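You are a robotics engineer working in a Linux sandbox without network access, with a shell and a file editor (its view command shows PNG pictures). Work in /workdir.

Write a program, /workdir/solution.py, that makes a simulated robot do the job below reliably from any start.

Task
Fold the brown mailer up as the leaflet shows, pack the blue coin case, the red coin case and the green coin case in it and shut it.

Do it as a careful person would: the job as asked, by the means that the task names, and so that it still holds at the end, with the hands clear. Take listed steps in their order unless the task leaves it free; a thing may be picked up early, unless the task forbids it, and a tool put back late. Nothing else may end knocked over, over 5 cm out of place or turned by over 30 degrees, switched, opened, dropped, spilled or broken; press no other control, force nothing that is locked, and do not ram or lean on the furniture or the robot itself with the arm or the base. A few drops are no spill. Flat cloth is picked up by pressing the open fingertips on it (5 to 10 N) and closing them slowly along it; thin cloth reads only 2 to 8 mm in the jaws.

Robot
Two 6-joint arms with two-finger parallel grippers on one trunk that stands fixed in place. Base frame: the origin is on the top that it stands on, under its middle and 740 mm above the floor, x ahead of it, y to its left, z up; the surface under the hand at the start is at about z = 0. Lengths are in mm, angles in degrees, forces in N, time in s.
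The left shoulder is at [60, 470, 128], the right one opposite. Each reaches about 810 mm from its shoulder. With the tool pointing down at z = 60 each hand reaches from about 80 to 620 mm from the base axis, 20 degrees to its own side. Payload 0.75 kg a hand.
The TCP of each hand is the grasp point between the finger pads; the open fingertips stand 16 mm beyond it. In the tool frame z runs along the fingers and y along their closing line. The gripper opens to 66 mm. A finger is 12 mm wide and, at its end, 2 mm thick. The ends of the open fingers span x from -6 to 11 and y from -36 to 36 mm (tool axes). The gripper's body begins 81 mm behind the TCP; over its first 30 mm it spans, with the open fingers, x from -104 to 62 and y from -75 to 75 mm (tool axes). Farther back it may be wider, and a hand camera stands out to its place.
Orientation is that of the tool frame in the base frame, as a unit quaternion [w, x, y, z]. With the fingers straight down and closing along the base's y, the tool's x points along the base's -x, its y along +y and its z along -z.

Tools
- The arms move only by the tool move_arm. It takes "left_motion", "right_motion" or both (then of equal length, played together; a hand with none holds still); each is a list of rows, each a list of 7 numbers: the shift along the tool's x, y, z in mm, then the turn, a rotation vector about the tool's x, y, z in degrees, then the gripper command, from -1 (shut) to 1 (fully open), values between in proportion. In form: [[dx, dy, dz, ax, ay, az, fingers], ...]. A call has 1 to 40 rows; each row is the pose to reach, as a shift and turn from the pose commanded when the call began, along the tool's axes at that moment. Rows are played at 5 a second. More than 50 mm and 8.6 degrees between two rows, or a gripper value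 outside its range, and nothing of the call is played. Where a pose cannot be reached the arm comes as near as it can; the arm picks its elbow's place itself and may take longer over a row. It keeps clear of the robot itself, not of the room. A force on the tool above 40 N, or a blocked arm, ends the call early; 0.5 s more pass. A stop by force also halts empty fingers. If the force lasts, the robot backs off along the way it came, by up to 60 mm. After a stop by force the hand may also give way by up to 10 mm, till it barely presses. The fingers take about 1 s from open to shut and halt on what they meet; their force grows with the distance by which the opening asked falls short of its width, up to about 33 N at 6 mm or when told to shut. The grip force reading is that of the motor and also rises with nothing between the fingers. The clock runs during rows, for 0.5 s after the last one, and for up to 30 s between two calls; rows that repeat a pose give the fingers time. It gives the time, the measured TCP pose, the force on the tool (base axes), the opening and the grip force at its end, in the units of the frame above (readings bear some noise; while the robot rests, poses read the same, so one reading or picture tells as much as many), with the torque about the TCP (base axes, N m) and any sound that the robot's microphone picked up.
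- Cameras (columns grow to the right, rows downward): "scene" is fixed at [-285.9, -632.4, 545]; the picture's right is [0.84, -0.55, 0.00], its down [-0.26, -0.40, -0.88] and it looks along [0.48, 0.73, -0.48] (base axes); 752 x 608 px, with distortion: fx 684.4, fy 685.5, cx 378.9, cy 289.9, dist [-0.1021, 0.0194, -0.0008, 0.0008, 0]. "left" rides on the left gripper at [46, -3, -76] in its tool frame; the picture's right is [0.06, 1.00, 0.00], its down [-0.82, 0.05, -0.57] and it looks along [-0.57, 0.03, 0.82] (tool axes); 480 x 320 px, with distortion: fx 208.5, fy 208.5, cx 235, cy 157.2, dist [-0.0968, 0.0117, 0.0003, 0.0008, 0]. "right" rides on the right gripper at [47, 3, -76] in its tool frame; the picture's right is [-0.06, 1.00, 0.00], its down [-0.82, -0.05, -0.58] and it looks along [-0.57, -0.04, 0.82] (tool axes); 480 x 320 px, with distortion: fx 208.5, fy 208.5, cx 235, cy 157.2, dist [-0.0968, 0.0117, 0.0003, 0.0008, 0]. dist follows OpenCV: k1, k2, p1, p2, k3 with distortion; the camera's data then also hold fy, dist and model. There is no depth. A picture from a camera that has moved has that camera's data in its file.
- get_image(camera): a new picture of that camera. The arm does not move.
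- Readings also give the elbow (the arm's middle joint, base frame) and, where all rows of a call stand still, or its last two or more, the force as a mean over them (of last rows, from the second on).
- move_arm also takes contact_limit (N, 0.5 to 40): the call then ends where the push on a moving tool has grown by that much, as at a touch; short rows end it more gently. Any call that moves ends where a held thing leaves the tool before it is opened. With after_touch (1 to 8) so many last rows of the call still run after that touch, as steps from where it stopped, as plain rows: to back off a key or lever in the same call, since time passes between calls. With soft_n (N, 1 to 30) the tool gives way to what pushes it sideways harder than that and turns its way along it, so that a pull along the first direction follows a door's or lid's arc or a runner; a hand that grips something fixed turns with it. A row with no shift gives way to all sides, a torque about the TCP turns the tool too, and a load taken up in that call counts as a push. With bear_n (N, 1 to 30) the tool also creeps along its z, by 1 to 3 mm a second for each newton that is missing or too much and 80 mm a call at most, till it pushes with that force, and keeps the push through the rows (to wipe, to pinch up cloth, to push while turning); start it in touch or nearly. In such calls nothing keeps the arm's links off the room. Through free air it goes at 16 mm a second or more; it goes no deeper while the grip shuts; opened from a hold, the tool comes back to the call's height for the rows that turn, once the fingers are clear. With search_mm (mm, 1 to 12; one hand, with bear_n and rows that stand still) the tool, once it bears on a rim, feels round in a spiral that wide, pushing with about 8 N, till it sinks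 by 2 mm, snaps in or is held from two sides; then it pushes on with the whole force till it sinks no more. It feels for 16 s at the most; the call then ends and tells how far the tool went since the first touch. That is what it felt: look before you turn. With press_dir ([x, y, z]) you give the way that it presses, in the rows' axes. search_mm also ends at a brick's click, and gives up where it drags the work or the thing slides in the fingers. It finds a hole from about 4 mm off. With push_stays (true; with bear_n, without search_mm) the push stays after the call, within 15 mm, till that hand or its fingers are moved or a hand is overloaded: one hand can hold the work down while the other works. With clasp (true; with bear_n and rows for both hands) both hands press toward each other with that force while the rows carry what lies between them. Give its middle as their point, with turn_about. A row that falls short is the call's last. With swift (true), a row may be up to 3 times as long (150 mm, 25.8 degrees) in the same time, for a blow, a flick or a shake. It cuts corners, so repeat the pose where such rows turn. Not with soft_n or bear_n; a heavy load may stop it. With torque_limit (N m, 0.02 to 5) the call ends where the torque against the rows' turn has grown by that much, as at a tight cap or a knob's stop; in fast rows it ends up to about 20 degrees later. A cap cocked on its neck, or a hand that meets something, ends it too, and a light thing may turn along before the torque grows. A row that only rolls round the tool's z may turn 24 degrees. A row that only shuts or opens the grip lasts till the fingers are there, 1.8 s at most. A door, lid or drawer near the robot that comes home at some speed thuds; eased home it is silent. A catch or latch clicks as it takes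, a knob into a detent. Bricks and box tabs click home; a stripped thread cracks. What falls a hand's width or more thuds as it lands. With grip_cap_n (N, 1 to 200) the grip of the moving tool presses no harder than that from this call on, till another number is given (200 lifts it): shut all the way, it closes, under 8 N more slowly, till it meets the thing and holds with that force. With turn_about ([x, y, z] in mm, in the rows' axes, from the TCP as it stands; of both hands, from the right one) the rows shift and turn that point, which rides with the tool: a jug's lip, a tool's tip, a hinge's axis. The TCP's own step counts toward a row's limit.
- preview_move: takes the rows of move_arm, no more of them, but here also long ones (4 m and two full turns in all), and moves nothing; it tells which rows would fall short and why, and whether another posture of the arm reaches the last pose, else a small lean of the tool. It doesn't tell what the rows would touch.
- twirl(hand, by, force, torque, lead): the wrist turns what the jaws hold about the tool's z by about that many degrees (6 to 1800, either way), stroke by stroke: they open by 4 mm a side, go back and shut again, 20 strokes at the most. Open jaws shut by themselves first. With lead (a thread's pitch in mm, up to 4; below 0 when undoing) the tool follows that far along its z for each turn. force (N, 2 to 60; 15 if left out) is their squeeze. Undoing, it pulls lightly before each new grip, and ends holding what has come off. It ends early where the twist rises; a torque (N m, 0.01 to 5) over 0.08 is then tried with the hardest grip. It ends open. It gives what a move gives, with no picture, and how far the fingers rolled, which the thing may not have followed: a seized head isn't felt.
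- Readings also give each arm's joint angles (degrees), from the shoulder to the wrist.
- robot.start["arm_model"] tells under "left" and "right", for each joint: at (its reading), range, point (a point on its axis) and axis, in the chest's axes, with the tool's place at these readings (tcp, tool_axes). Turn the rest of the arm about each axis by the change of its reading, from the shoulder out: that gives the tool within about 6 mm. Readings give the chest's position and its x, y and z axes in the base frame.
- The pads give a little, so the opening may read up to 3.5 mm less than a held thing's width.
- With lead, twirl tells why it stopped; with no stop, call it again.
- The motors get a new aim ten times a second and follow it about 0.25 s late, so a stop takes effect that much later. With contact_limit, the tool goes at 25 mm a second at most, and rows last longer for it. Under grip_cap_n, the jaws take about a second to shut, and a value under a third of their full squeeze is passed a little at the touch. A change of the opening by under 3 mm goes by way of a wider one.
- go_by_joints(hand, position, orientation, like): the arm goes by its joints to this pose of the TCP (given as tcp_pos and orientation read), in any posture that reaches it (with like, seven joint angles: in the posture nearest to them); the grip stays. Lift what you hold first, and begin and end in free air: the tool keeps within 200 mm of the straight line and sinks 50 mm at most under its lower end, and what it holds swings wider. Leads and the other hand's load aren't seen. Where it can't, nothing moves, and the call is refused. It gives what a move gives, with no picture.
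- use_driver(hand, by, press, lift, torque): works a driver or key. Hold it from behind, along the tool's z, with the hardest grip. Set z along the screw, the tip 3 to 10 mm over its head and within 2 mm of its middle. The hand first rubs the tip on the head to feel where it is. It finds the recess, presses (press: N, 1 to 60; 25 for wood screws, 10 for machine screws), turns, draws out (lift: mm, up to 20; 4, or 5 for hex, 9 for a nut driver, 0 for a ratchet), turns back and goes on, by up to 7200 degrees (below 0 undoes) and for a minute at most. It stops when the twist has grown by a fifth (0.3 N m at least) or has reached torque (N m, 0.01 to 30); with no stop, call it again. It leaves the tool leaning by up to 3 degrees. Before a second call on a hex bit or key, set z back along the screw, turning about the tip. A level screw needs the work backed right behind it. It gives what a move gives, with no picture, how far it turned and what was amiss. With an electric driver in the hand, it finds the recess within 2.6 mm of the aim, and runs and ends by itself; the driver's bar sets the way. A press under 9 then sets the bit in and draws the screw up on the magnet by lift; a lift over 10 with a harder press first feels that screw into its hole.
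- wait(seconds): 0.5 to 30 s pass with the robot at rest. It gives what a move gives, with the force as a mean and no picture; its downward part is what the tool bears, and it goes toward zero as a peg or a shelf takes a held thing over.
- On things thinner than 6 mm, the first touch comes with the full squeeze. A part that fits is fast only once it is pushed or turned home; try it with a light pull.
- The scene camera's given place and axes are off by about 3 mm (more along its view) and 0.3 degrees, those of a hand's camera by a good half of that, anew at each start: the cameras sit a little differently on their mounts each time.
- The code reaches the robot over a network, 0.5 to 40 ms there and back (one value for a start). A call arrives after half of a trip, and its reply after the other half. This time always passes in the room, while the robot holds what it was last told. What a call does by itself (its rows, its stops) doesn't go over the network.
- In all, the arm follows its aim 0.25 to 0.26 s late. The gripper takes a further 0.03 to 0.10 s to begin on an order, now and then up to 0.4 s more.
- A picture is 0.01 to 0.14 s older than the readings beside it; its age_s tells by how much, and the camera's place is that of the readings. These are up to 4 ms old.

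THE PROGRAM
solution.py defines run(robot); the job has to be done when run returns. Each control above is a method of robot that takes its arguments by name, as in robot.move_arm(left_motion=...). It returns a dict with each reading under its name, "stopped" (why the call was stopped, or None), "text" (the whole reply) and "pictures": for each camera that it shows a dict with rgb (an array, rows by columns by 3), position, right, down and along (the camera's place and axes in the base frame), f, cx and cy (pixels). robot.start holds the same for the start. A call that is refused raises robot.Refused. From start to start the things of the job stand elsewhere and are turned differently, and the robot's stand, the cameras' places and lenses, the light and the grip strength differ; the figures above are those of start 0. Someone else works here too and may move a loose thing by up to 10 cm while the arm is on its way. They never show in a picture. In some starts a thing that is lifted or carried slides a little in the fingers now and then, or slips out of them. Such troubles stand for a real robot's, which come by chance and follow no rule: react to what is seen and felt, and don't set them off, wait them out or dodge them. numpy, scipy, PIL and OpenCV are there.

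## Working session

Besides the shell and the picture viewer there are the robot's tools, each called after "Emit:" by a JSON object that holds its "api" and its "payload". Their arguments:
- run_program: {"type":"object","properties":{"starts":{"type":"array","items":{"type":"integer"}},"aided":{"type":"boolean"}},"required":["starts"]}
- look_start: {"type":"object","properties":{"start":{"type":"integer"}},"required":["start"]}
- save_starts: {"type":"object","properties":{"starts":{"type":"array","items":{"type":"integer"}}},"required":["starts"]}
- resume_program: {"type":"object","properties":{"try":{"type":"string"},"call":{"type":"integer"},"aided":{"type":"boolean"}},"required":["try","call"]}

Start 0 reads:
t: 0.0
left_tcp_pos: [341.1, 95.7, 207.0]
left_orientation: [-0.004, 0.0, 1.0, 0.004]
left_ft_force: [-0.4, -0.5, 0.8]
left_wrist_torque: [0.03, 0.01, 0.0]
left_finger_gap: 66.0
left_grasp_force: 0.0
left_joint angles: [53.1, 23.0, 0.0, 62.1, 0.1, 95.6, 53.0]
left_elbow: [163.1, 331.6, 381.3]
right_tcp_pos: [353.5, -223.6, 236.0]
right_orientation: [-0.004, -0.001, 1.0, -0.004]
right_ft_force: [0.0, -0.8, -0.4]
right_wrist_torque: [0.01, -0.05, 0.02]
right_finger_gap: 66.2
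right_grasp_force: 0.0
right_joint angles: [40.0, 5.0, 0.0, 82.3, 0.0, 93.3, 39.9]
right_elbow: [126.0, -412.6, 420.5]
chest position: [0.0, 0.1, 128.1]
chest axes: [[1.0, 0.0004, 0.0], [-0.0004, 1.0, 0.0], [0.0, 0.0, 1.0]]
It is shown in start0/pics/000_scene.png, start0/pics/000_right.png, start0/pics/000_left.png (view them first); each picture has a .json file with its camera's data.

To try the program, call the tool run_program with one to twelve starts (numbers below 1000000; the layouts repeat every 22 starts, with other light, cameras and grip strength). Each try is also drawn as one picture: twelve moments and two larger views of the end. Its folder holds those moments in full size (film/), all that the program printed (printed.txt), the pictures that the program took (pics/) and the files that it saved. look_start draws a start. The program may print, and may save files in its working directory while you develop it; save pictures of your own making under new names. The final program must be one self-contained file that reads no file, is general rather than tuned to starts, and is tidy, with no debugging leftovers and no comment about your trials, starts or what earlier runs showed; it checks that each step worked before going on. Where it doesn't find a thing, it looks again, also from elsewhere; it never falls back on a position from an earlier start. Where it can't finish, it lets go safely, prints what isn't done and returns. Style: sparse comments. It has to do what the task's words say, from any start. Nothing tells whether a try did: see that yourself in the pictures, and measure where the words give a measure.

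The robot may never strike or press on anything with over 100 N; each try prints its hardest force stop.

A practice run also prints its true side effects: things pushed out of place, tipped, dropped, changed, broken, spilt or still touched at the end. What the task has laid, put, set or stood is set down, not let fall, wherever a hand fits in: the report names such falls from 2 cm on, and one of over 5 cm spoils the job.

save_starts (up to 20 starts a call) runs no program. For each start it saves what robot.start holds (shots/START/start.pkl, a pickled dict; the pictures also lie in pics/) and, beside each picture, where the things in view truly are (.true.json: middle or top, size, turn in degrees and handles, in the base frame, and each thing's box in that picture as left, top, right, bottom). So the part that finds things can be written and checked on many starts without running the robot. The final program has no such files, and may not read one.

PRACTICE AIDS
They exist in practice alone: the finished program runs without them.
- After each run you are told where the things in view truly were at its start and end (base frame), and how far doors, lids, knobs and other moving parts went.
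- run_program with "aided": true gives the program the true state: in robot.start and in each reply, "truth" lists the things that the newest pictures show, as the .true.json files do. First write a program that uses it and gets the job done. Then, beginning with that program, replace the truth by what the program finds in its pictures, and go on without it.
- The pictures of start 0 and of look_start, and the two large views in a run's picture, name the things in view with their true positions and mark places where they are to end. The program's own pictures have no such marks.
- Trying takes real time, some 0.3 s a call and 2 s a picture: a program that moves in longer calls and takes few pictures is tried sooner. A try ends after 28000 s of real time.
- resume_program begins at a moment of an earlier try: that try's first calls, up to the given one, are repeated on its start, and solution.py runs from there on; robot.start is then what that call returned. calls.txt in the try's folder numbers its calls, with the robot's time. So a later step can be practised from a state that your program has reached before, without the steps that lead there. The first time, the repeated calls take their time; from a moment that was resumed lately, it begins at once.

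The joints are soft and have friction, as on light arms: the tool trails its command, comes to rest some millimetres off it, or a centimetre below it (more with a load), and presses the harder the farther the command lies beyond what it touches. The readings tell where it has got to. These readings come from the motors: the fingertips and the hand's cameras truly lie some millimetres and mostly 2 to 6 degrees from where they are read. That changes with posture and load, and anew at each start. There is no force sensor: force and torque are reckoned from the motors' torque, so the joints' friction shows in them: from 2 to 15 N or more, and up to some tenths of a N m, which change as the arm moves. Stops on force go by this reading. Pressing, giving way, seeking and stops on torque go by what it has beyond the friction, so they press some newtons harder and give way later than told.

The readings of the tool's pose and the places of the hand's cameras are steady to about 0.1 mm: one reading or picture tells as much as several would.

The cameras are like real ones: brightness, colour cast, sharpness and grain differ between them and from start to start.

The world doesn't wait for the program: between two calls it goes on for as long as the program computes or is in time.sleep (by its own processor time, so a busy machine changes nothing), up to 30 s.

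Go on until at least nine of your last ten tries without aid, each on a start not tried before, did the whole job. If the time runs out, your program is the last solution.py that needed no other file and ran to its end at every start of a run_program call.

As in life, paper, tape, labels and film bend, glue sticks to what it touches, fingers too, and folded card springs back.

```bash
cd /workdir; ls -laR . | head -50; cat start0/pics/*.json; nproc; free -g; python3 -c "import numpy, scipy, cv2, PIL; print(numpy.__version__, scipy.__version__, cv2.__version__, PIL.__version__)"; python3 --version
```

```text
.:
total 16
drwxr-xr-x  4 agent agent 4096 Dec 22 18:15 .
drwxr-xr-x 22 root  root  4096 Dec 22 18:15 ..
drwxr-xr-x  2 agent agent 4096 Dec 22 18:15 pics
drwxr-xr-x  3 agent agent 4096 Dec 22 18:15 start0

./pics:
total 8
drwxr-xr-x 2 agent agent 4096 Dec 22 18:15 .
drwxr-xr-x 4 agent agent 4096 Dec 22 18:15 ..

./start0:
total 12
drwxr-xr-x 3 agent agent 4096 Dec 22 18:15 .
drwxr-xr-x 4 agent agent 4096 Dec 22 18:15 ..
drwxr-xr-x 2 agent agent 4096 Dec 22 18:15 pics

./start0/pics:
total 984
drwxr-xr-x 2 agent agent   4096 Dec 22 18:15 .
drwxr-xr-x 3 agent agent   4096 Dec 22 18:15 ..
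-rw-r--r-- 1 agent agent    272 Jan  1  1970 000_left.json
-rw-r--r-- 1 agent agent 193638 Jan  1  1970 000_left.png
-rw-r--r-- 1 agent agent    276 Jan  1  1970 000_right.json
-rw-r--r-- 1 agent agent 192183 Jan  1  1970 000_right.png
-rw-r--r-- 1 agent agent    273 Jan  1  1970 000_scene.json
-rw-r--r-- 1 agent agent 595987 Jan  1  1970 000_scene.png
{"position": [295.0, 92.3, 283.5], "right": [-0.0582, 0.9983, 0.0098], "down": [0.8214, 0.0423, 0.5688], "along": [0.5674, 0.0412, -0.8224], "f": 208.5, "cx": 235.0, "cy": 157.2, "fy": 208.5, "dist": [-0.0968, 0.0117, 0.0003, 0.0008, 0], "model": "radial", "age_s": 0.037}{"position": [307.2, -222.0, 312.7], "right": [0.0592, 0.9982, -0.0078], "down": [0.8215, -0.0443, 0.5685], "along": [0.5671, -0.0401, -0.8227], "f": 208.5, "cx": 235.0, "cy": 157.2, "fy": 208.5, "dist": [-0.0968, 0.0117, 0.0003, 0.0008, 0], "model": "radial", "age_s": 0.022}{"position": [-285.9, -632.4, 545.0], "right": [0.8371, -0.547, 0.0], "down": [-0.2625, -0.4016, -0.8774], "along": [0.48, 0.7345, -0.4798], "f": 684.4, "cx": 378.9, "cy": 289.9, "fy": 685.5, "dist": [-0.1021, 0.0194, -0.0008, 0.0008, 0], "model": "radial", "age_s": 0.049}2
               total        used        free      shared  buff/cache   available
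Mem:               3           0           3           0           0           3
Swap:              0           0           0
2.3.5 1.16.1 4.12.0 12.3.0
Python 3.13.15
```

View /workdir/start0/pics/000_scene.png

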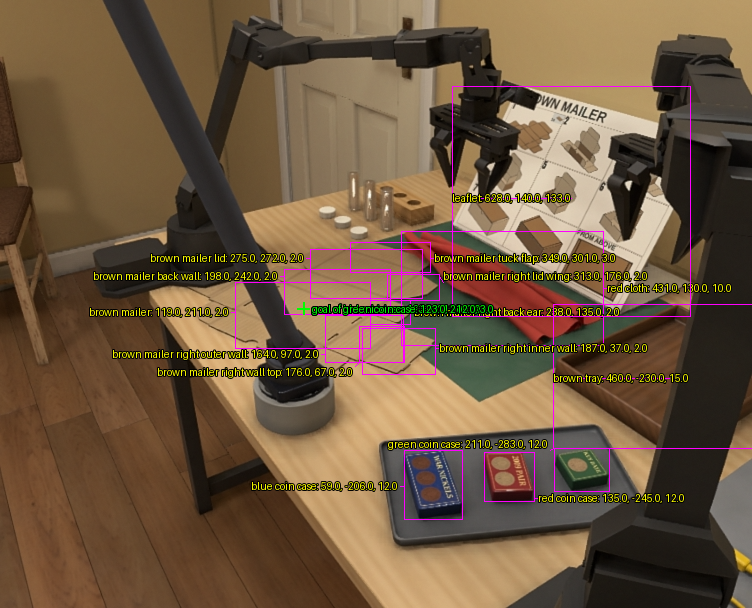

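View /workdir/start0/pics/000_left.png

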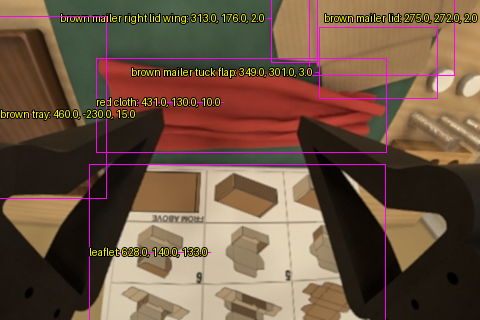

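View /workdir/start0/pics/000_right.png

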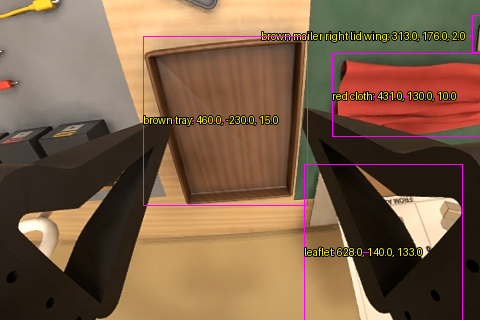

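Emit:
{"api": "save_starts", "payload": {"starts": [0,1,2,3,4,5,6,7,8,9,10,11,12,13,14,15,16,17,18,19]}}

```text
shots/0: start.pkl, pics/000_scene.true.json, pics/000_right.true.json, pics/000_left.true.json
shots/1: start.pkl, pics/000_scene.true.json, pics/000_right.true.json, pics/000_left.true.json
shots/2: start.pkl, pics/000_scene.true.json, pics/000_right.true.json, pics/000_left.true.json
shots/3: start.pkl, pics/000_scene.true.json, pics/000_right.true.json, pics/000_left.true.json
shots/4: start.pkl, pics/000_scene.true.json, pics/000_right.true.json, pics/000_left.true.json
shots/5: start.pkl, pics/000_scene.true.json, pics/000_right.true.json, pics/000_left.true.json
shots/6: start.pkl, pics/000_scene.true.json, pics/000_right.true.json, pics/000_left.true.json
shots/7: start.pkl, pics/000_scene.true.json, pics/000_right.true.json, pics/000_left.true.json
shots/8: start.pkl, pics/000_scene.true.json, pics/000_right.true.json, pics/000_left.true.json
shots/9: start.pkl, pics/000_scene.true.json, pics/000_right.true.json, pics/000_left.true.json
shots/10: start.pkl, pics/000_scene.true.json, pics/000_right.true.json, pics/000_left.true.json
shots/11: start.pkl, pics/000_scene.true.json, pics/000_right.true.json, pics/000_left.true.json
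shots/12: start.pkl, pics/000_scene.true.json, pics/000_right.true.json, pics/000_left.true.json
shots/13: start.pkl, pics/000_scene.true.json, pics/000_right.true.json, pics/000_left.true.json
shots/14: start.pkl, pics/000_scene.true.json, pics/000_right.true.json, pics/000_left.true.json
shots/15: start.pkl, pics/000_scene.true.json, pics/000_right.true.json, pics/000_left.true.json
shots/16: start.pkl, pics/000_scene.true.json, pics/000_right.true.json, pics/000_left.true.json
shots/17: start.pkl, pics/000_scene.true.json, pics/000_right.true.json, pics/000_left.true.json
shots/18: start.pkl, pics/000_scene.true.json, pics/000_right.true.json, pics/000_left.true.json
shots/19: start.pkl, pics/000_scene.true.json, pics/000_right.true.json, pics/000_left.true.json
```

Emit:
{"api": "look_start", "payload": {"start": 1}}

```text
t: 0.0
left_tcp_pos: [339.8, 101.2, 207.3]
left_orientation: [-0.003, 0.0, 1.0, 0.005]
left_ft_force: [0.7, -0.7, 0.7]
left_wrist_torque: [0.03, -0.01, 0.01]
left_finger_gap: 65.9
left_grasp_force: 0.0
left_joint angles: [52.8, 21.7, 0.0, 64.1, 0.0, 94.9, 52.8]
left_elbow: [159.8, 339.2, 385.6]
right_tcp_pos: [374.3, -186.7, 207.8]
right_orientation: [-0.003, -0.001, 1.0, -0.004]
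right_ft_force: [0.4, 0.4, -0.2]
right_wrist_torque: [-0.02, -0.01, -0.01]
right_finger_gap: 66.1
right_grasp_force: 0.1
right_joint angles: [42.1, 13.0, 0.0, 76.9, -0.1, 90.8, 41.9]
right_elbow: [152.3, -383.3, 408.9]
chest position: [-0.1, -0.1, 128.0]
chest axes: [[1.0, 0.0, 0.0], [0.0, 1.0, 0.0], [0.0, 0.0, 1.0]]
pictures: runs/002_start1/pics/000_scene.png, runs/002_start1/pics/000_right.png, runs/002_start1/pics/000_left.png
```

```bash
cd /workdir; cat shots/0/pics/000_scene.true.json; echo; python3 -c "
import pickle
d=pickle.load(open('shots/0/start.pkl','rb'))
for k,v in d.items():
    if k=='pictures':
        for c in v: print(c,{kk:(vv if kk!='rgb' else vv.shape) for kk,vv in v[c].items()})
    else: print(k,':',v)
"; ls shots/0/pics
```

```text
{"time_s": 0.0, "things": [{"name": "brown mailer", "centre": [119.0, 211.0, 2.0], "size": [186.0, 111.0, 3.0], "yaw": -69.0, "tilt": 0, "foot_top_z": [0.0, 3.0], "box": [235, 282, 370, 348]}, {"name": "blue coin case", "centre": [59.0, -206.0, 12.0], "size": [84.0, 46.0, 16.0], "yaw": -114.0, "tilt": 0, "foot_top_z": [4.0, 20.0], "box": [404, 450, 462, 519]}, {"name": "brown mailer inside", "top": [123.0, 212.0, 3.0], "size": [142.0, 84.0], "yaw": -69.0}, {"name": "red coin case", "centre": [135.0, -245.0, 12.0], "size": [60.0, 44.0, 16.0], "yaw": -122.0, "tilt": 0, "foot_top_z": [4.0, 20.0], "box": [484, 452, 534, 501]}, {"name": "green coin case", "centre": [211.0, -283.0, 12.0], "size": [44.0, 44.0, 16.0], "yaw": -111.0, "tilt": 0, "foot_top_z": [4.0, 20.0], "box": [554, 448, 609, 491]}, {"name": "red cloth", "centre": [431.0, 130.0, 10.0], "corners": [[387.0, 323.0, 1.0], [360.0, -60.0, 4.0], [503.0, -63.0, 1.0], [478.0, 325.0, 2.0]], "top_z": 34.0, "own_corners": [[387.0, 323.0, 1.0], [374.0, -62.0, 1.0], [503.0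, -63.0, 1.0], [478.0, 325.0, 2.0]], "lies_open": 0.41, "box": [401, 231, 603, 345]}, {"name": "brown mailer right lid wing", "centre": [313.0, 176.0, 2.0], "handles": [[331.0, 162.0, 2.0]], "moves": "turns", "axis": [-0.93, -0.37, -0.01], "pivot": [303.0, 195.0, 2.0], "now": -0.0, "shut_open": [90.0, 0.0], "box": [387, 274, 439, 300]}, {"name": "brown mailer right back ear", "centre": [238.0, 135.0, 2.0], "handles": [[242.0, 116.0, 2.0]], "moves": "turns", "axis": [-0.93, -0.37, 0.0], "pivot": [231.0, 158.0, 2.0], "now": -0.0, "shut_open": [90.0, 0.0], "box": [370, 300, 410, 324]}, {"name": "brown tray", "centre": [460.0, -230.0, 15.0], "size": [205.0, 270.0, 30.0], "yaw": -90.0, "tilt": 0, "foot_top_z": [0.0, 30.0], "box": [553, 304, 785, 448]}, {"name": "brown mailer right inner wall", "centre": [187.0, 37.0, 2.0], "handles": [[195.0, 18.0, 2.0]], "moves": "turns", "axis": [-0.93, -0.37, 0.0], "pivot": [177.0, 64.0, 2.0], "now": 0.0, "shut_open": [90.0, 0.0], "box": [362, 328, 435, 374]}, {"name": "brown mailer right wall top", "centre": [176.0, 67.0, 2.0], "moves": "turns", "axis": [-0.93, -0.37, 0.0], "pivot": [174.0, 70.0, 2.0], "now": 0.0, "shut_open": [90.0, 0.0], "box": [359, 326, 404, 362]}, {"name": "brown mailer right outer wall", "centre": [164.0, 97.0, 2.0], "moves": "turns", "axis": [-0.93, -0.37, 0.0], "pivot": [153.0, 124.0, 2.0], "now": -0.0, "shut_open": [90.0, 0.0], "box": [325, 315, 403, 362]}, {"name": "brown mailer lid", "centre": [275.0, 272.0, 2.0], "moves": "turns", "axis": [0.37, -0.93, 0.0], "pivot": [225.0, 252.0, 2.0], "now": 0.3, "shut_open": [90.0, 0.0], "box": [310, 249, 422, 298]}, {"name": "brown mailer tuck flap", "centre": [349.0, 301.0, 3.0], "handles": [[365.0, 307.0, 3.0]], "moves": "turns", "axis": [0.37, -0.93, 0.0], "pivot": [325.0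, 292.0, 3.0], "now": 0.0, "shut_open": [90.0, 0.0], "box": [350, 242, 430, 272]}, {"name": "brown mailer back wall", "centre": [198.0, 242.0, 2.0], "moves": "turns", "axis": [0.37, -0.93, 0.0], "pivot": [171.0, 231.0, 2.0], "now": 0.1, "shut_open": [90.0, 0.0], "box": [284, 269, 390, 314]}, {"name": "leaflet", "centre": [628.0, 140.0, 133.0], "size": [420.0, 193.0, 265.0], "yaw": -90.0, "tilt": 0, "foot_top_z": [0.0, 265.0], "box": [452, 86, 690, 316]}]}
stopped : None
text : t: 0.0
left_tcp_pos: [341.1, 95.7, 207.0]
left_orientation: [-0.004, 0.0, 1.0, 0.004]
left_ft_force: [-0.4, -0.5, 0.8]
left_wrist_torque: [0.03, 0.01, 0.0]
left_finger_gap: 66.0
left_grasp_force: 0.0
left_joint angles: [53.1, 23.0, 0.0, 62.1, 0.1, 95.6, 53.0]
left_elbow: [163.1, 331.6, 381.3]
right_tcp_pos: [353.5, -223.6, 236.0]
right_orientation: [-0.004, -0.001, 1.0, -0.004]
right_ft_force: [0.0, -0.8, -0.4]
right_wrist_torque: [0.01, -0.05, 0.02]
right_finger_gap: 66.2
right_grasp_force: 0.0
right_joint angles: [40.0, 5.0, 0.0, 82.3, 0.0, 93.3, 39.9]
right_elbow: [126.0, -412.6, 420.5]
chest position: [0.0, 0.1, 128.1]
chest axes: [[1.0, 0.0004, 0.0], [-0.0004, 1.0, 0.0], [0.0, 0.0, 1.0]]
t : 0.0
left_tcp_pos : [341.1, 95.7, 207.0]
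left_orientation : [-0.004, 0.0, 1.0, 0.004]
left_ft_force : [-0.4, -0.5, 0.8]
left_wrist_torque : [0.03, 0.01, 0.0]
left_finger_gap : 66.0
left_grasp_force : 0.0
left_joint angles : [53.1, 23.0, 0.0, 62.1, 0.1, 95.6, 53.0]
left_elbow : [163.1, 331.6, 381.3]
right_tcp_pos : [353.5, -223.6, 236.0]
right_orientation : [-0.004, -0.001, 1.0, -0.004]
right_ft_force : [0.0, -0.8, -0.4]
right_wrist_torque : [0.01, -0.05, 0.02]
right_finger_gap : 66.2
right_grasp_force : 0.0
right_joint angles : [40.0, 5.0, 0.0, 82.3, 0.0, 93.3, 39.9]
right_elbow : [126.0, -412.6, 420.5]
chest position : [0.0, 0.1, 128.1]
chest axes : [[1.0, 0.0004, 0.0], [-0.0004, 1.0, 0.0], [0.0, 0.0, 1.0]]
scene {'position': array([-285.9, -632.4,  545. ]), 'right': array([ 0.8371, -0.547 ,  0.    ]), 'down': array([-0.2625, -0.4016, -0.8774]), 'along': array([ 0.48  ,  0.7345, -0.4798]), 'f': 684.4, 'cx': 378.9, 'cy': 289.9, 'fy': 685.5, 'dist': array([-0.1021,  0.0194, -0.0008,  0.0008,  0.    ]), 'model': 'radial', 'age_s': 0.049, 'rgb': (608, 752, 3)}
right {'position': array([ 307.2, -222. ,  312.7]), 'right': array([ 0.0592,  0.9982, -0.0078]), 'down': array([ 0.8215, -0.0443,  0.5685]), 'along': array([ 0.5671, -0.0401, -0.8227]), 'f': 208.5, 'cx': 235.0, 'cy': 157.2, 'fy': 208.5, 'dist': array([-0.0968,  0.0117,  0.0003,  0.0008,  0.    ]), 'model': 'radial', 'age_s': 0.022, 'rgb': (320, 480, 3)}
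left {'position': array([295. ,  92.3, 283.5]), 'right': array([-0.0582,  0.9983,  0.0098]), 'down': array([0.8214, 0.0423, 0.5688]), 'along': array([ 0.5674,  0.0412, -0.8224]), 'f': 208.5, 'cx': 235.0, 'cy': 157.2, 'fy': 208.5, 'dist': array([-0.0968,  0.0117,  0.0003,  0.0008,  0.    ]), 'model': 'radial', 'age_s': 0.037, 'rgb': (320, 480, 3)}
arm_model : {'left': {'at': [53.08, 22.99, 0.0, 62.1, 0.05, 95.64, 52.98], 'range': [[-175.0, 175.0], [-104.0, 70.0], [0.0, 0.0], [2.0, 178.0], [-175.0, 175.0], [-105.0, 126.0], [-175.0, 175.0]], 'point': [[60.0, 470.0, -48.0], [60.0, 470.0, 0.0], [60.0, 470.0, 0.0], [163.3, 332.5, 252.9], [283.0, 173.2, 270.1], [342.8, 93.5, 278.6], [342.0, 94.5, 173.9]], 'axis': [[0.0, 0.0, -1.0], [0.7995, 0.6007, 0.0], [0.0, 0.0, 0.0], [0.7995, 0.6007, 0.0], [-0.5985, 0.7966, -0.0856], [0.7996, 0.6006, -0.0009], [0.0084, -0.0096, 0.9999]], 'slides': [False, False, False, False, False, False, False], 'tcp': [341.2, 95.4, 78.9], 'tool_axes': [[-1.0, 0.001, 0.0076], [0.0011, 1.0, 0.0096], [-0.0076, 0.0096, -0.9999]]}, 'right': {'at': [40.01, 5.02, 0.0, 82.29, 0.0, 93.34, 39.93], 'range': [[-175.0, 175.0], [-104.0, 70.0], [0.0, 0.0], [2.0, 178.0], [-175.0, 175.0], [-105.0, 126.0], [-175.0, 175.0]], 'point': [[60.0, -470.0, -48.0], [60.0, -470.0, 0.0], [60.0, -470.0, 0.0], [125.5, -415.0, 293.7], [278.5, -286.5, 303.1], [355.0, -222.3, 307.7], [354.1, -223.1, 203.0]], 'axis': [[0.0, 0.0, 1.0], [-0.643, 0.7659, 0.0], [0.0, 0.0, 0.0], [-0.643, 0.7659, 0.0], [0.765, 0.6423, 0.0469], [-0.643, 0.7659, 0.0], [-0.0087, -0.0074, -0.9999]], 'slides': [False, False, False, False, False, False, False], 'tcp': [353.4, -223.8, 108.0], 'tool_axes': [[-1.0, -0.0006, 0.0079], [-0.0006, 1.0, -0.0074], [-0.0079, -0.0074, -0.9999]]}}
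000_left.json
000_left.png
000_left.true.json
000_right.json
000_right.png
000_right.true.json
000_scene.json
000_scene.png
000_scene.true.json
```

```bash
cd /workdir; mkdir -p v; python3 -c "
from PIL import Image
for g in range(5):
    W=Image.new('RGB',(1504,1216))
    for i in range(4):
        W.paste(Image.open(f'shots/{g*4+i}/pics/000_scene.png'),((i%2)*752,(i//2)*608))
    W.save(f'v/sc{g}.png')
"
```

```text
(no output)
```

View /workdir/v/sc0.png

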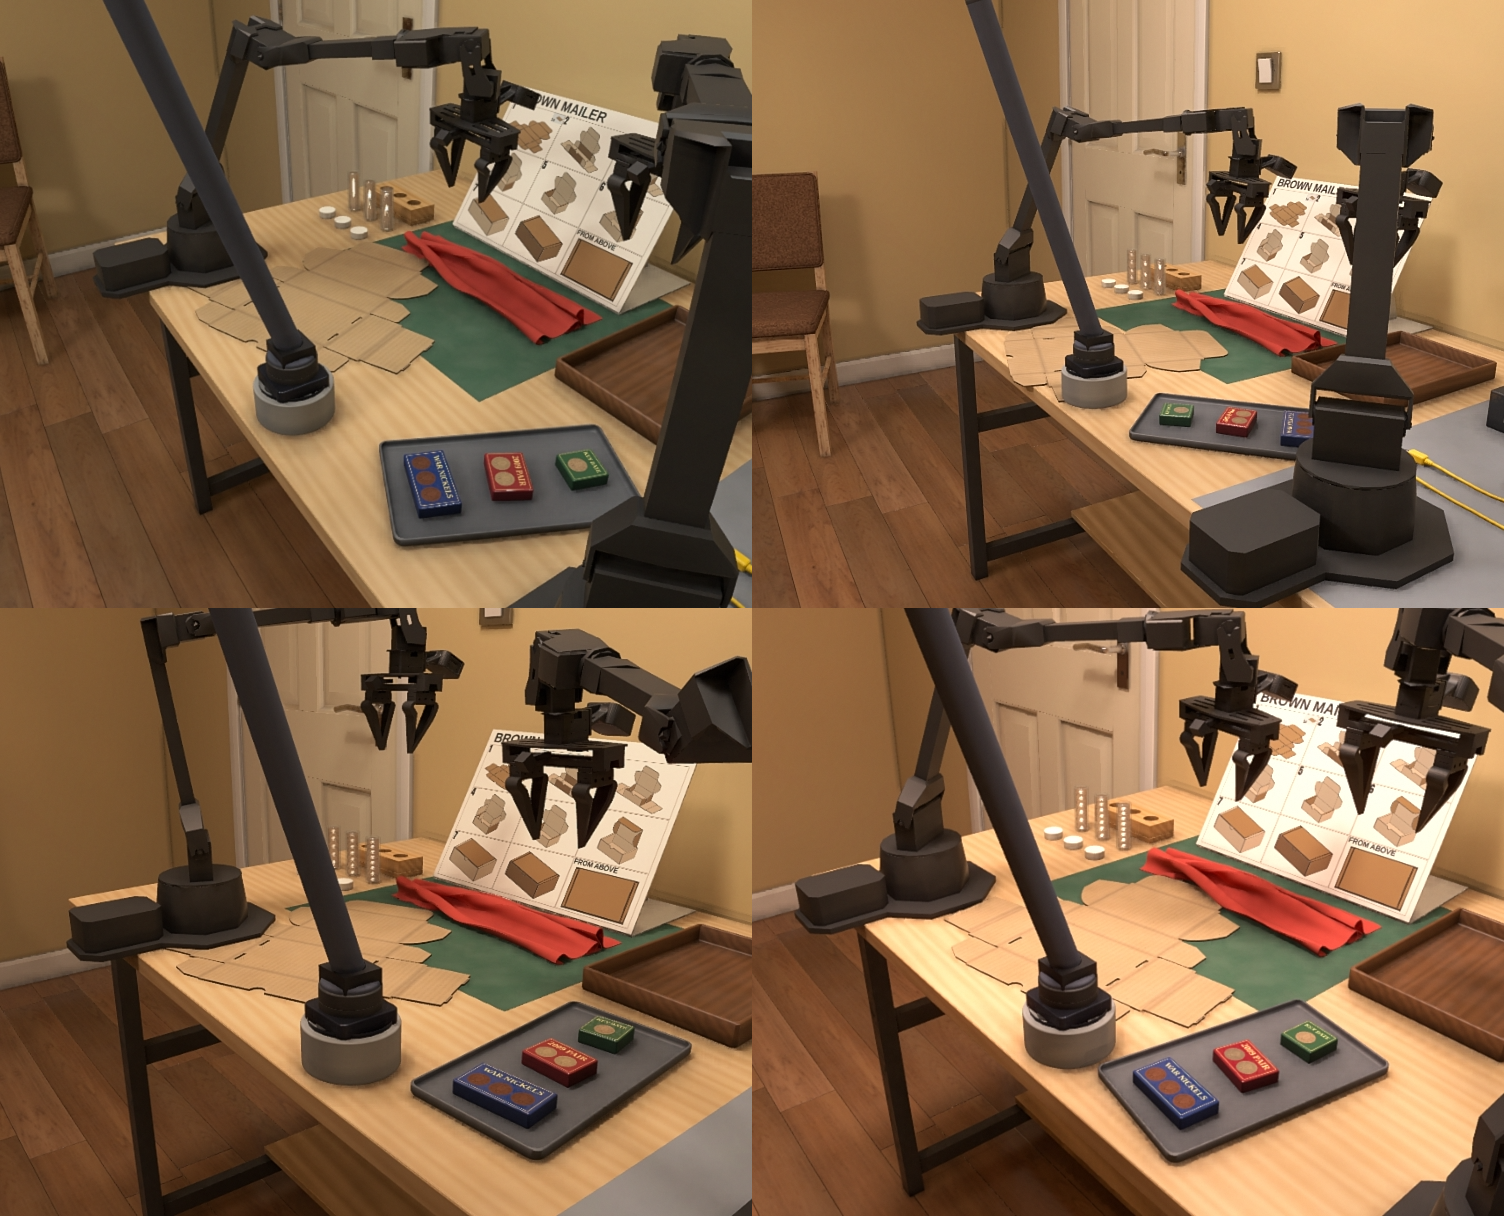

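```bash
cd /workdir; python3 -c "
import json,pickle
names=set()
for s in range(20):
    T={}
    for c in ['scene','left','right']:
        for t in json.load(open(f'shots/{s}/pics/000_{c}.true.json'))['things']:
            T[t['name']]=t; names.add(t['name'])
    d=pickle.load(open(f'shots/{s}/start.pkl','rb'))
    def f(n):
        t=T.get(n)
        if not t: return None
        return (t.get('centre',t.get('top')),t.get('size'),t.get('yaw'))
    print(s,f('brown mailer'),f('brown mailer inside')[1], d['pictures']['scene']['position'])
    print('    ',f('blue coin case'),f('red coin case'),f('green coin case'))
print(names)
"
```

```text
0 ([119.0, 211.0, 2.0], [186.0, 111.0, 3.0], -69.0) [142.0, 84.0] [-285.9 -632.4  545. ]
     ([59.0, -206.0, 12.0], [84.0, 46.0, 16.0], -114.0) ([135.0, -245.0, 12.0], [60.0, 44.0, 16.0], -122.0) ([211.0, -283.0, 12.0], [44.0, 44.0, 16.0], -111.0)Traceback (most recent call last):
  File "<string>", line 14, in <module>
    print(s,f('brown mailer'),f('brown mailer inside')[1], d['pictures']['scene']['position'])
                              ~~~~~~~~~~~~~~~~~~~~~~~~^^^
TypeError: 'NoneType' object is not subscriptable
```

View /workdir/v/sc1.png

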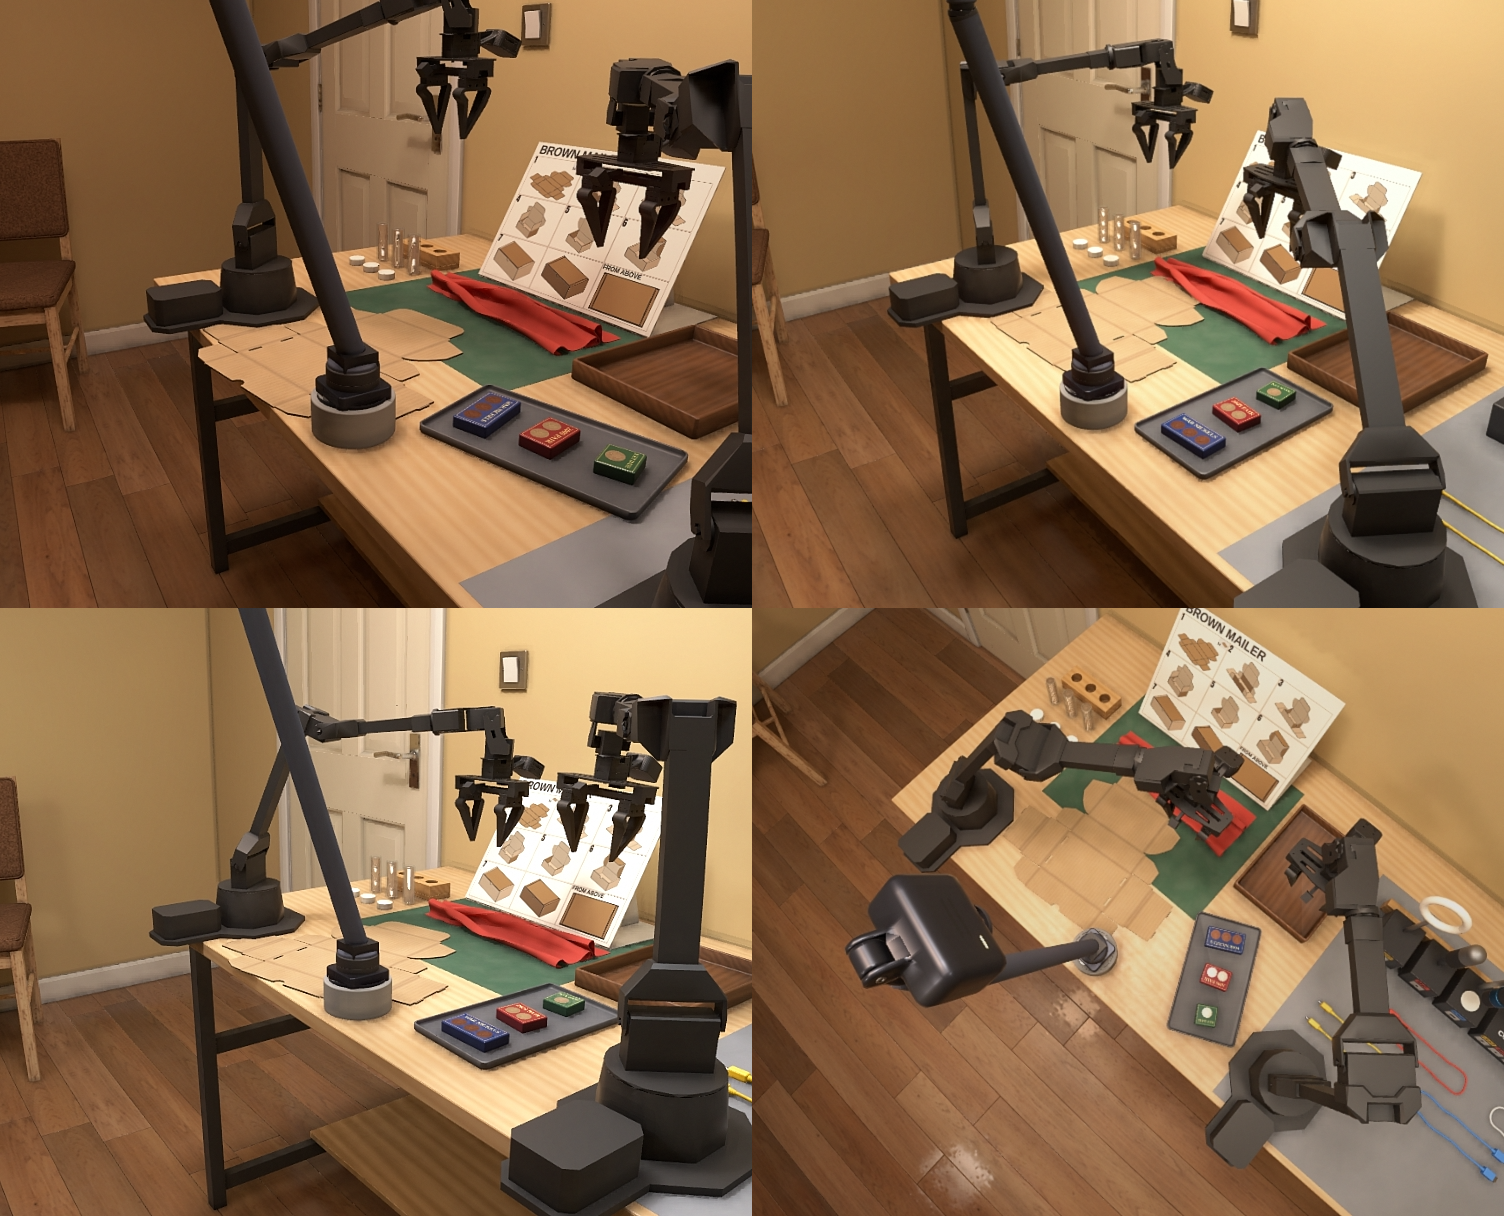

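```bash
cd /workdir; python3 -c "
import json,pickle
names=set()
for s in range(20):
    T={}
    for c in ['scene','left','right']:
        for t in json.load(open(f'shots/{s}/pics/000_{c}.true.json'))['things']:
            T[t['name']]=t; names.add(t['name'])
    d=pickle.load(open(f'shots/{s}/start.pkl','rb'))
    def f(n):
        t=T.get(n)
        if not t: return None
        return (t.get('centre',t.get('top')),t.get('size'),t.get('yaw'))
    print(s,f('brown mailer'),f('brown mailer inside'), d['pictures']['scene']['position'],d['pictures']['scene']['f'])
    print('    ',f('blue coin case'),f('red coin case'),f('green coin case'))
print(names)
"; cat shots/7/pics/000_scene.true.json | python3 -c "
import json,sys
for t in json.load(sys.stdin)['things']:
    t.pop('box',0)
    if 'mailer' in t['name']: print(t)"
```

```text
0 ([119.0, 211.0, 2.0], [186.0, 111.0, 3.0], -69.0) ([123.0, 212.0, 3.0], [142.0, 84.0], -69.0) [-285.9 -632.4  545. ] 684.4
     ([59.0, -206.0, 12.0], [84.0, 46.0, 16.0], -114.0) ([135.0, -245.0, 12.0], [60.0, 44.0, 16.0], -122.0) ([211.0, -283.0, 12.0], [44.0, 44.0, 16.0], -111.0)
1 ([56.0, 194.0, 2.0], [186.0, 111.0, 3.0], -108.0) None [-505.6 -973.9  453.2] 766.7
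     ([169.0, -271.0, 12.0], [84.0, 46.0, 16.0], 46.0) ([111.0, -208.0, 12.0], [60.0, 44.0, 16.0], 38.0) ([54.0, -146.0, 12.0], [44.0, 44.0, 16.0], 49.0)
2 ([107.0, 254.0, 2.0], [186.0, 111.0, 3.0], -64.0) ([111.0, 256.0, 3.0], [142.0, 84.0], -64.0) [-402.7 -561.5  380.2] 766.7
     ([60.0, -152.0, 12.0], [84.0, 46.0, 16.0], -82.0) ([145.0, -145.0, 12.0], [60.0, 44.0, 16.0], -90.0) ([230.0, -137.0, 12.0], [44.0, 44.0, 16.0], -79.0)
3 ([122.0, 155.0, 2.0], [186.0, 111.0, 3.0], -79.0) ([126.0, 156.0, 3.0], [142.0, 84.0], -79.0) [-391.5 -570.4  496.7] 766.7
     ([20.0, -146.0, 12.0], [84.0, 46.0, 16.0], -98.0) ([104.0, -162.0, 12.0], [60.0, 44.0, 16.0], -106.0) ([187.0, -178.0, 12.0], [44.0, 44.0, 16.0], -95.0)
4 ([29.0, 206.0, 2.0], [186.0, 111.0, 3.0], -79.0) ([33.0, 207.0, 3.0], [142.0, 84.0], -79.0) [-348.7 -662.   413.8] 701.0
     ([146.0, -70.0, 12.0], [84.0, 46.0, 16.0], -160.0) ([171.0, -151.0, 12.0], [60.0, 44.0, 16.0], -168.0) ([197.0, -232.0, 12.0], [44.0, 44.0, 16.0], -157.0)
5 ([126.0, 250.0, 2.0], [186.0, 111.0, 3.0], -86.0) None [-523.  -815.7  632.4] 766.7
     ([68.0, -147.0, 12.0], [84.0, 46.0, 16.0], -85.0) ([153.0, -144.0, 12.0], [60.0, 44.0, 16.0], -93.0) ([238.0, -141.0, 12.0], [44.0, 44.0, 16.0], -82.0)
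6 ([57.0, 178.0, 2.0], [186.0, 111.0, 3.0], -75.0) ([61.0, 179.0, 3.0], [142.0, 84.0], -75.0) [-584.3 -868.5  446.8] 766.7
     ([63.0, -183.0, 12.0], [84.0, 46.0, 16.0], -89.0) ([148.0, -186.0, 12.0], [60.0, 44.0, 16.0], -97.0) ([233.0, -189.0, 12.0], [44.0, 44.0, 16.0], -86.0)
7 ([127.0, 150.0, 2.0], [186.0, 111.0, 3.0], -85.0) ([131.0, 151.0, 3.0], [142.0, 84.0], -85.0) [ -68.9 -173.3 1051.1] 475.7
     ([214.0, -195.0, 12.0], [84.0, 46.0, 16.0], 118.0) ([137.0, -232.0, 12.0], [60.0, 44.0, 16.0], 110.0) ([60.0, -268.0, 12.0], [44.0, 44.0, 16.0], 121.0)
8 ([64.0, 169.0, 2.0], [186.0, 111.0, 3.0], -109.0) ([67.0, 168.0, 3.0], [142.0, 84.0], -109.0) [  56.  -101.3 1083.6] 511.0
     ([147.0, -106.0, 12.0], [84.0, 46.0, 16.0], -176.0) ([148.0, -191.0, 12.0], [60.0, 44.0, 16.0], 176.0) ([149.0, -276.0, 12.0], [44.0, 44.0, 16.0], -173.0)
9 ([106.0, 166.0, 2.0], [186.0, 111.0, 3.0], -75.0) ([109.0, 167.0, 3.0], [142.0, 84.0], -75.0) [-289.1 -971.1  651. ] 766.7
     ([59.0, -151.0, 12.0], [84.0, 46.0, 16.0], -88.0) ([144.0, -153.0, 12.0], [60.0, 44.0, 16.0], -96.0) ([229.0, -154.0, 12.0], [44.0, 44.0, 16.0], -85.0)
10 ([60.0, 206.0, 2.0], [186.0, 111.0, 3.0], -62.0) ([64.0, 208.0, 3.0], [142.0, 84.0], -62.0) [-137.7  104.7 1038.6] 559.2
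     ([221.0, -246.0, 12.0], [84.0, 46.0, 16.0], 7.0) ([215.0, -161.0, 12.0], [60.0, 44.0, 16.0], -1.0) ([209.0, -76.0, 12.0], [44.0, 44.0, 16.0], 10.0)
11 ([106.0, 201.0, 2.0], [186.0, 111.0, 3.0], -98.0) None [-425.  -639.9  462.6] 766.7
     ([196.0, -172.0, 12.0], [84.0, 46.0, 16.0], 132.0) ([129.0, -225.0, 12.0], [60.0, 44.0, 16.0], 124.0) ([63.0, -278.0, 12.0], [44.0, 44.0, 16.0], 135.0)
12 ([90.0, 258.0, 2.0], [186.0, 111.0, 3.0], -64.0) ([94.0, 259.0, 3.0], [142.0, 84.0], -64.0) [  43.7 -722.1  495.8] 586.0
     ([56.0, -153.0, 12.0], [84.0, 46.0, 16.0], -89.0) None ([226.0, -160.0, 12.0], [44.0, 44.0, 16.0], -86.0)
13 ([93.0, 196.0, 2.0], [186.0, 111.0, 3.0], -73.0) ([96.0, 197.0, 3.0], [142.0, 84.0], -73.0) [-658.8 -862.7  546.7] 766.7
     ([211.0, -319.0, 12.0], [84.0, 46.0, 16.0], 55.0) ([144.0, -266.0, 12.0], [60.0, 44.0, 16.0], 47.0) ([78.0, -213.0, 12.0], [44.0, 44.0, 16.0], 58.0)
14 ([58.0, 242.0, 2.0], [186.0, 111.0, 3.0], -54.0) ([61.0, 244.0, 3.0], [142.0, 84.0], -54.0) [-487.8 -655.2  576.7] 540.0
     ([213.0, -137.0, 12.0], [84.0, 46.0, 16.0], 98.0) ([128.0, -144.0, 12.0], [60.0, 44.0, 16.0], 90.0) ([44.0, -151.0, 12.0], [44.0, 44.0, 16.0], 101.0)
15 ([59.0, 179.0, 2.0], [186.0, 111.0, 3.0], -101.0) None [-271.2 -695.6  431.8] 696.3
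     ([59.0, -228.0, 12.0], [84.0, 46.0, 16.0], -98.0) ([142.0, -244.0, 12.0], [60.0, 44.0, 16.0], -106.0) ([226.0, -259.0, 12.0], [44.0, 44.0, 16.0], -95.0)
16 ([129.0, 183.0, 2.0], [186.0, 111.0, 3.0], -99.0) None [-415.9 -589.3  300. ] 665.6
     ([196.0, -314.0, 12.0], [84.0, 46.0, 16.0], 24.0) ([166.0, -235.0, 12.0], [60.0, 44.0, 16.0], 16.0) ([135.0, -155.0, 12.0], [44.0, 44.0, 16.0], 27.0)
17 ([136.0, 144.0, 2.0], [186.0, 111.0, 3.0], -104.0) ([140.0, 143.0, 3.0], [142.0, 84.0], -104.0) [ 126.4 -837.4  475.5] 572.8
     ([247.0, -248.0, 12.0], [84.0, 46.0, 16.0], 97.0) ([162.0, -253.0, 12.0], [60.0, 44.0, 16.0], 89.0) ([78.0, -258.0, 12.0], [44.0, 44.0, 16.0], 100.0)
18 ([63.0, 230.0, 2.0], [186.0, 111.0, 3.0], -103.0) None [-291.3 -678.8  390.1] 763.1
     ([149.0, -64.0, 12.0], [84.0, 46.0, 16.0], -153.0) ([183.0, -141.0, 12.0], [60.0, 44.0, 16.0], -161.0) ([218.0, -219.0, 12.0], [44.0, 44.0, 16.0], -150.0)
19 ([86.0, 197.0, 2.0], [186.0, 111.0, 3.0], -86.0) ([90.0, 197.0, 3.0], [142.0, 84.0], -86.0) [-714.2 -774.   579.3] 766.7
     ([205.0, -269.0, 12.0], [84.0, 46.0, 16.0], 69.0) ([127.0, -235.0, 12.0], [60.0, 44.0, 16.0], 61.0) ([50.0, -200.0, 12.0], [44.0, 44.0, 16.0], 72.0)
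{'white push cap', 'yellow plug', 'brown mailer tuck flap', 'leaflet', 'brown mailer inside', 'oak tube rack', 'red plug', 'brown mailer left outer wall', 'red cloth', 'green coin case', 'ring light', 'brown mailer right back ear', 'grey goods tray', 'brown mailer right outer wall', 'brown mailer', 'brown tray', 'brown mailer right lid wing', 'brown mailer left lid wing', 'full nickel tube', 'brown mailer lid', 'blue coin case', 'brown mailer left back ear', 'brown mailer back wall', 'yellow lead', 'red coin case', 'brown mailer right wall top', 'brown mailer right inner wall', 'microphone'}
{'name': 'brown mailer', 'centre': [127.0, 150.0, 2.0], 'size': [186.0, 111.0, 3.0], 'yaw': -85.0, 'tilt': 0, 'foot_top_z': [0.0, 3.0]}
{'name': 'brown mailer inside', 'top': [131.0, 151.0, 3.0], 'size': [142.0, 84.0], 'yaw': -85.0}
{'name': 'brown mailer right lid wing', 'centre': [305.0, 63.0, 2.0], 'handles': [[318.0, 45.0, 2.0]], 'moves': 'turns', 'axis': [-1.0, -0.09, -0.01], 'pivot': [300.0, 84.0, 2.0], 'now': -0.0, 'shut_open': [90.0, 0.0]}
{'name': 'brown mailer right back ear', 'centre': [221.0, 44.0, 2.0], 'handles': [[219.0, 25.0, 2.0]], 'moves': 'turns', 'axis': [-1.0, -0.09, 0.0], 'pivot': [221.0, 69.0, 2.0], 'now': -0.0, 'shut_open': [90.0, 0.0]}
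{'name': 'brown mailer right wall top', 'centre': [142.0, -4.0, 2.0], 'moves': 'turns', 'axis': [-1.0, -0.09, 0.0], 'pivot': [142.0, 0.0, 2.0], 'now': -0.0, 'shut_open': [90.0, 0.0]}
{'name': 'brown mailer right outer wall', 'centre': [139.0, 28.0, 2.0], 'moves': 'turns', 'axis': [-1.0, -0.09, 0.0], 'pivot': [136.0, 57.0, 2.0], 'now': 0.0, 'shut_open': [90.0, 0.0]}
{'name': 'brown mailer right inner wall', 'centre': [145.0, -35.0, 2.0], 'handles': [[147.0, -56.0, 2.0]], 'moves': 'turns', 'axis': [-1.0, -0.09, 0.0], 'pivot': [142.0, -7.0, 2.0], 'now': -0.0, 'shut_open': [90.0, 0.0]}
{'name': 'brown mailer lid', 'centre': [294.0, 166.0, 2.0], 'moves': 'turns', 'axis': [0.09, -1.0, 0.0], 'pivot': [240.0, 161.0, 2.0], 'now': 0.4, 'shut_open': [90.0, 0.0]}
{'name': 'brown mailer back wall', 'centre': [212.0, 158.0, 2.0], 'moves': 'turns', 'axis': [0.09, -1.0, 0.0], 'pivot': [183.0, 156.0, 2.0], 'now': 0.2, 'shut_open': [90.0, 0.0]}
{'name': 'brown mailer tuck flap', 'centre': [373.0, 173.0, 3.0], 'handles': [[391.0, 175.0, 3.0]], 'moves': 'turns', 'axis': [0.09, -1.0, 0.0], 'pivot': [348.0, 171.0, 3.0], 'now': 0.1, 'shut_open': [90.0, 0.0]}
```

```bash
cd /workdir; cat > solution.py <<'EOF'
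import numpy as np, pickle
from scipy.spatial.transform import Rotation as Rot
from PIL import Image

def q2R(q): return Rot.from_quat([q[1],q[2],q[3],q[0]]).as_matrix()
DOWN=np.diag([-1.,1,-1])
def rz(a): return Rot.from_euler('z',a,degrees=True).as_matrix()
def ry(a): return Rot.from_euler('y',a,degrees=True).as_matrix()

def run(robot):
    s=robot.start
    cmd={h:(np.array(s[h+'_tcp_pos']),q2R(s[h+'_orientation'])) for h in('left','right')}
    def go(h,p,R,g=1):
        p0,R0=cmd[h]
        d=R0.T@(np.array(p,float)-p0); rv=Rot.from_matrix(R0.T@R).as_rotvec(degrees=True)
        n=int(max(np.linalg.norm(d)/30,np.linalg.norm(rv)/8))+1
        rows=[[*(d*k/n),*(rv*k/n),g] for k in range(1,n+1)]
        r=robot.move_arm(**{h+'_motion':[[float(x) for x in row] for row in rows]})
        cmd[h]=(np.array(p,float),R)
        print('GO',h,p); print(r['text']); print(r.keys(), list(r['pictures'].keys()))
        return r
    def pic(c):
        r=robot.get_image(camera=c); print(r['text']); return r
    print(dir(robot))
    go('left',[380,140,250],ry(-20)@DOWN); pic('left')
    for y in (10,140,270):
        go('left',[510,y,230],ry(-20)@DOWN); pic('left')
        go('left',[480,y,150],ry(-20)@DOWN); pic('left')
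    go('left',[380,140,250],DOWN)
    go('left',[160,210,260],ry(30)@DOWN); pic('left')
    go('left',[160,110,120],ry(30)@DOWN); pic('left')
    go('left',[160,280,120],ry(30)@DOWN); pic('left')
    go('left',[280,280,120],ry(30)@DOWN); pic('left')
    pic('scene')
EOF
```

```text
(no output)
```

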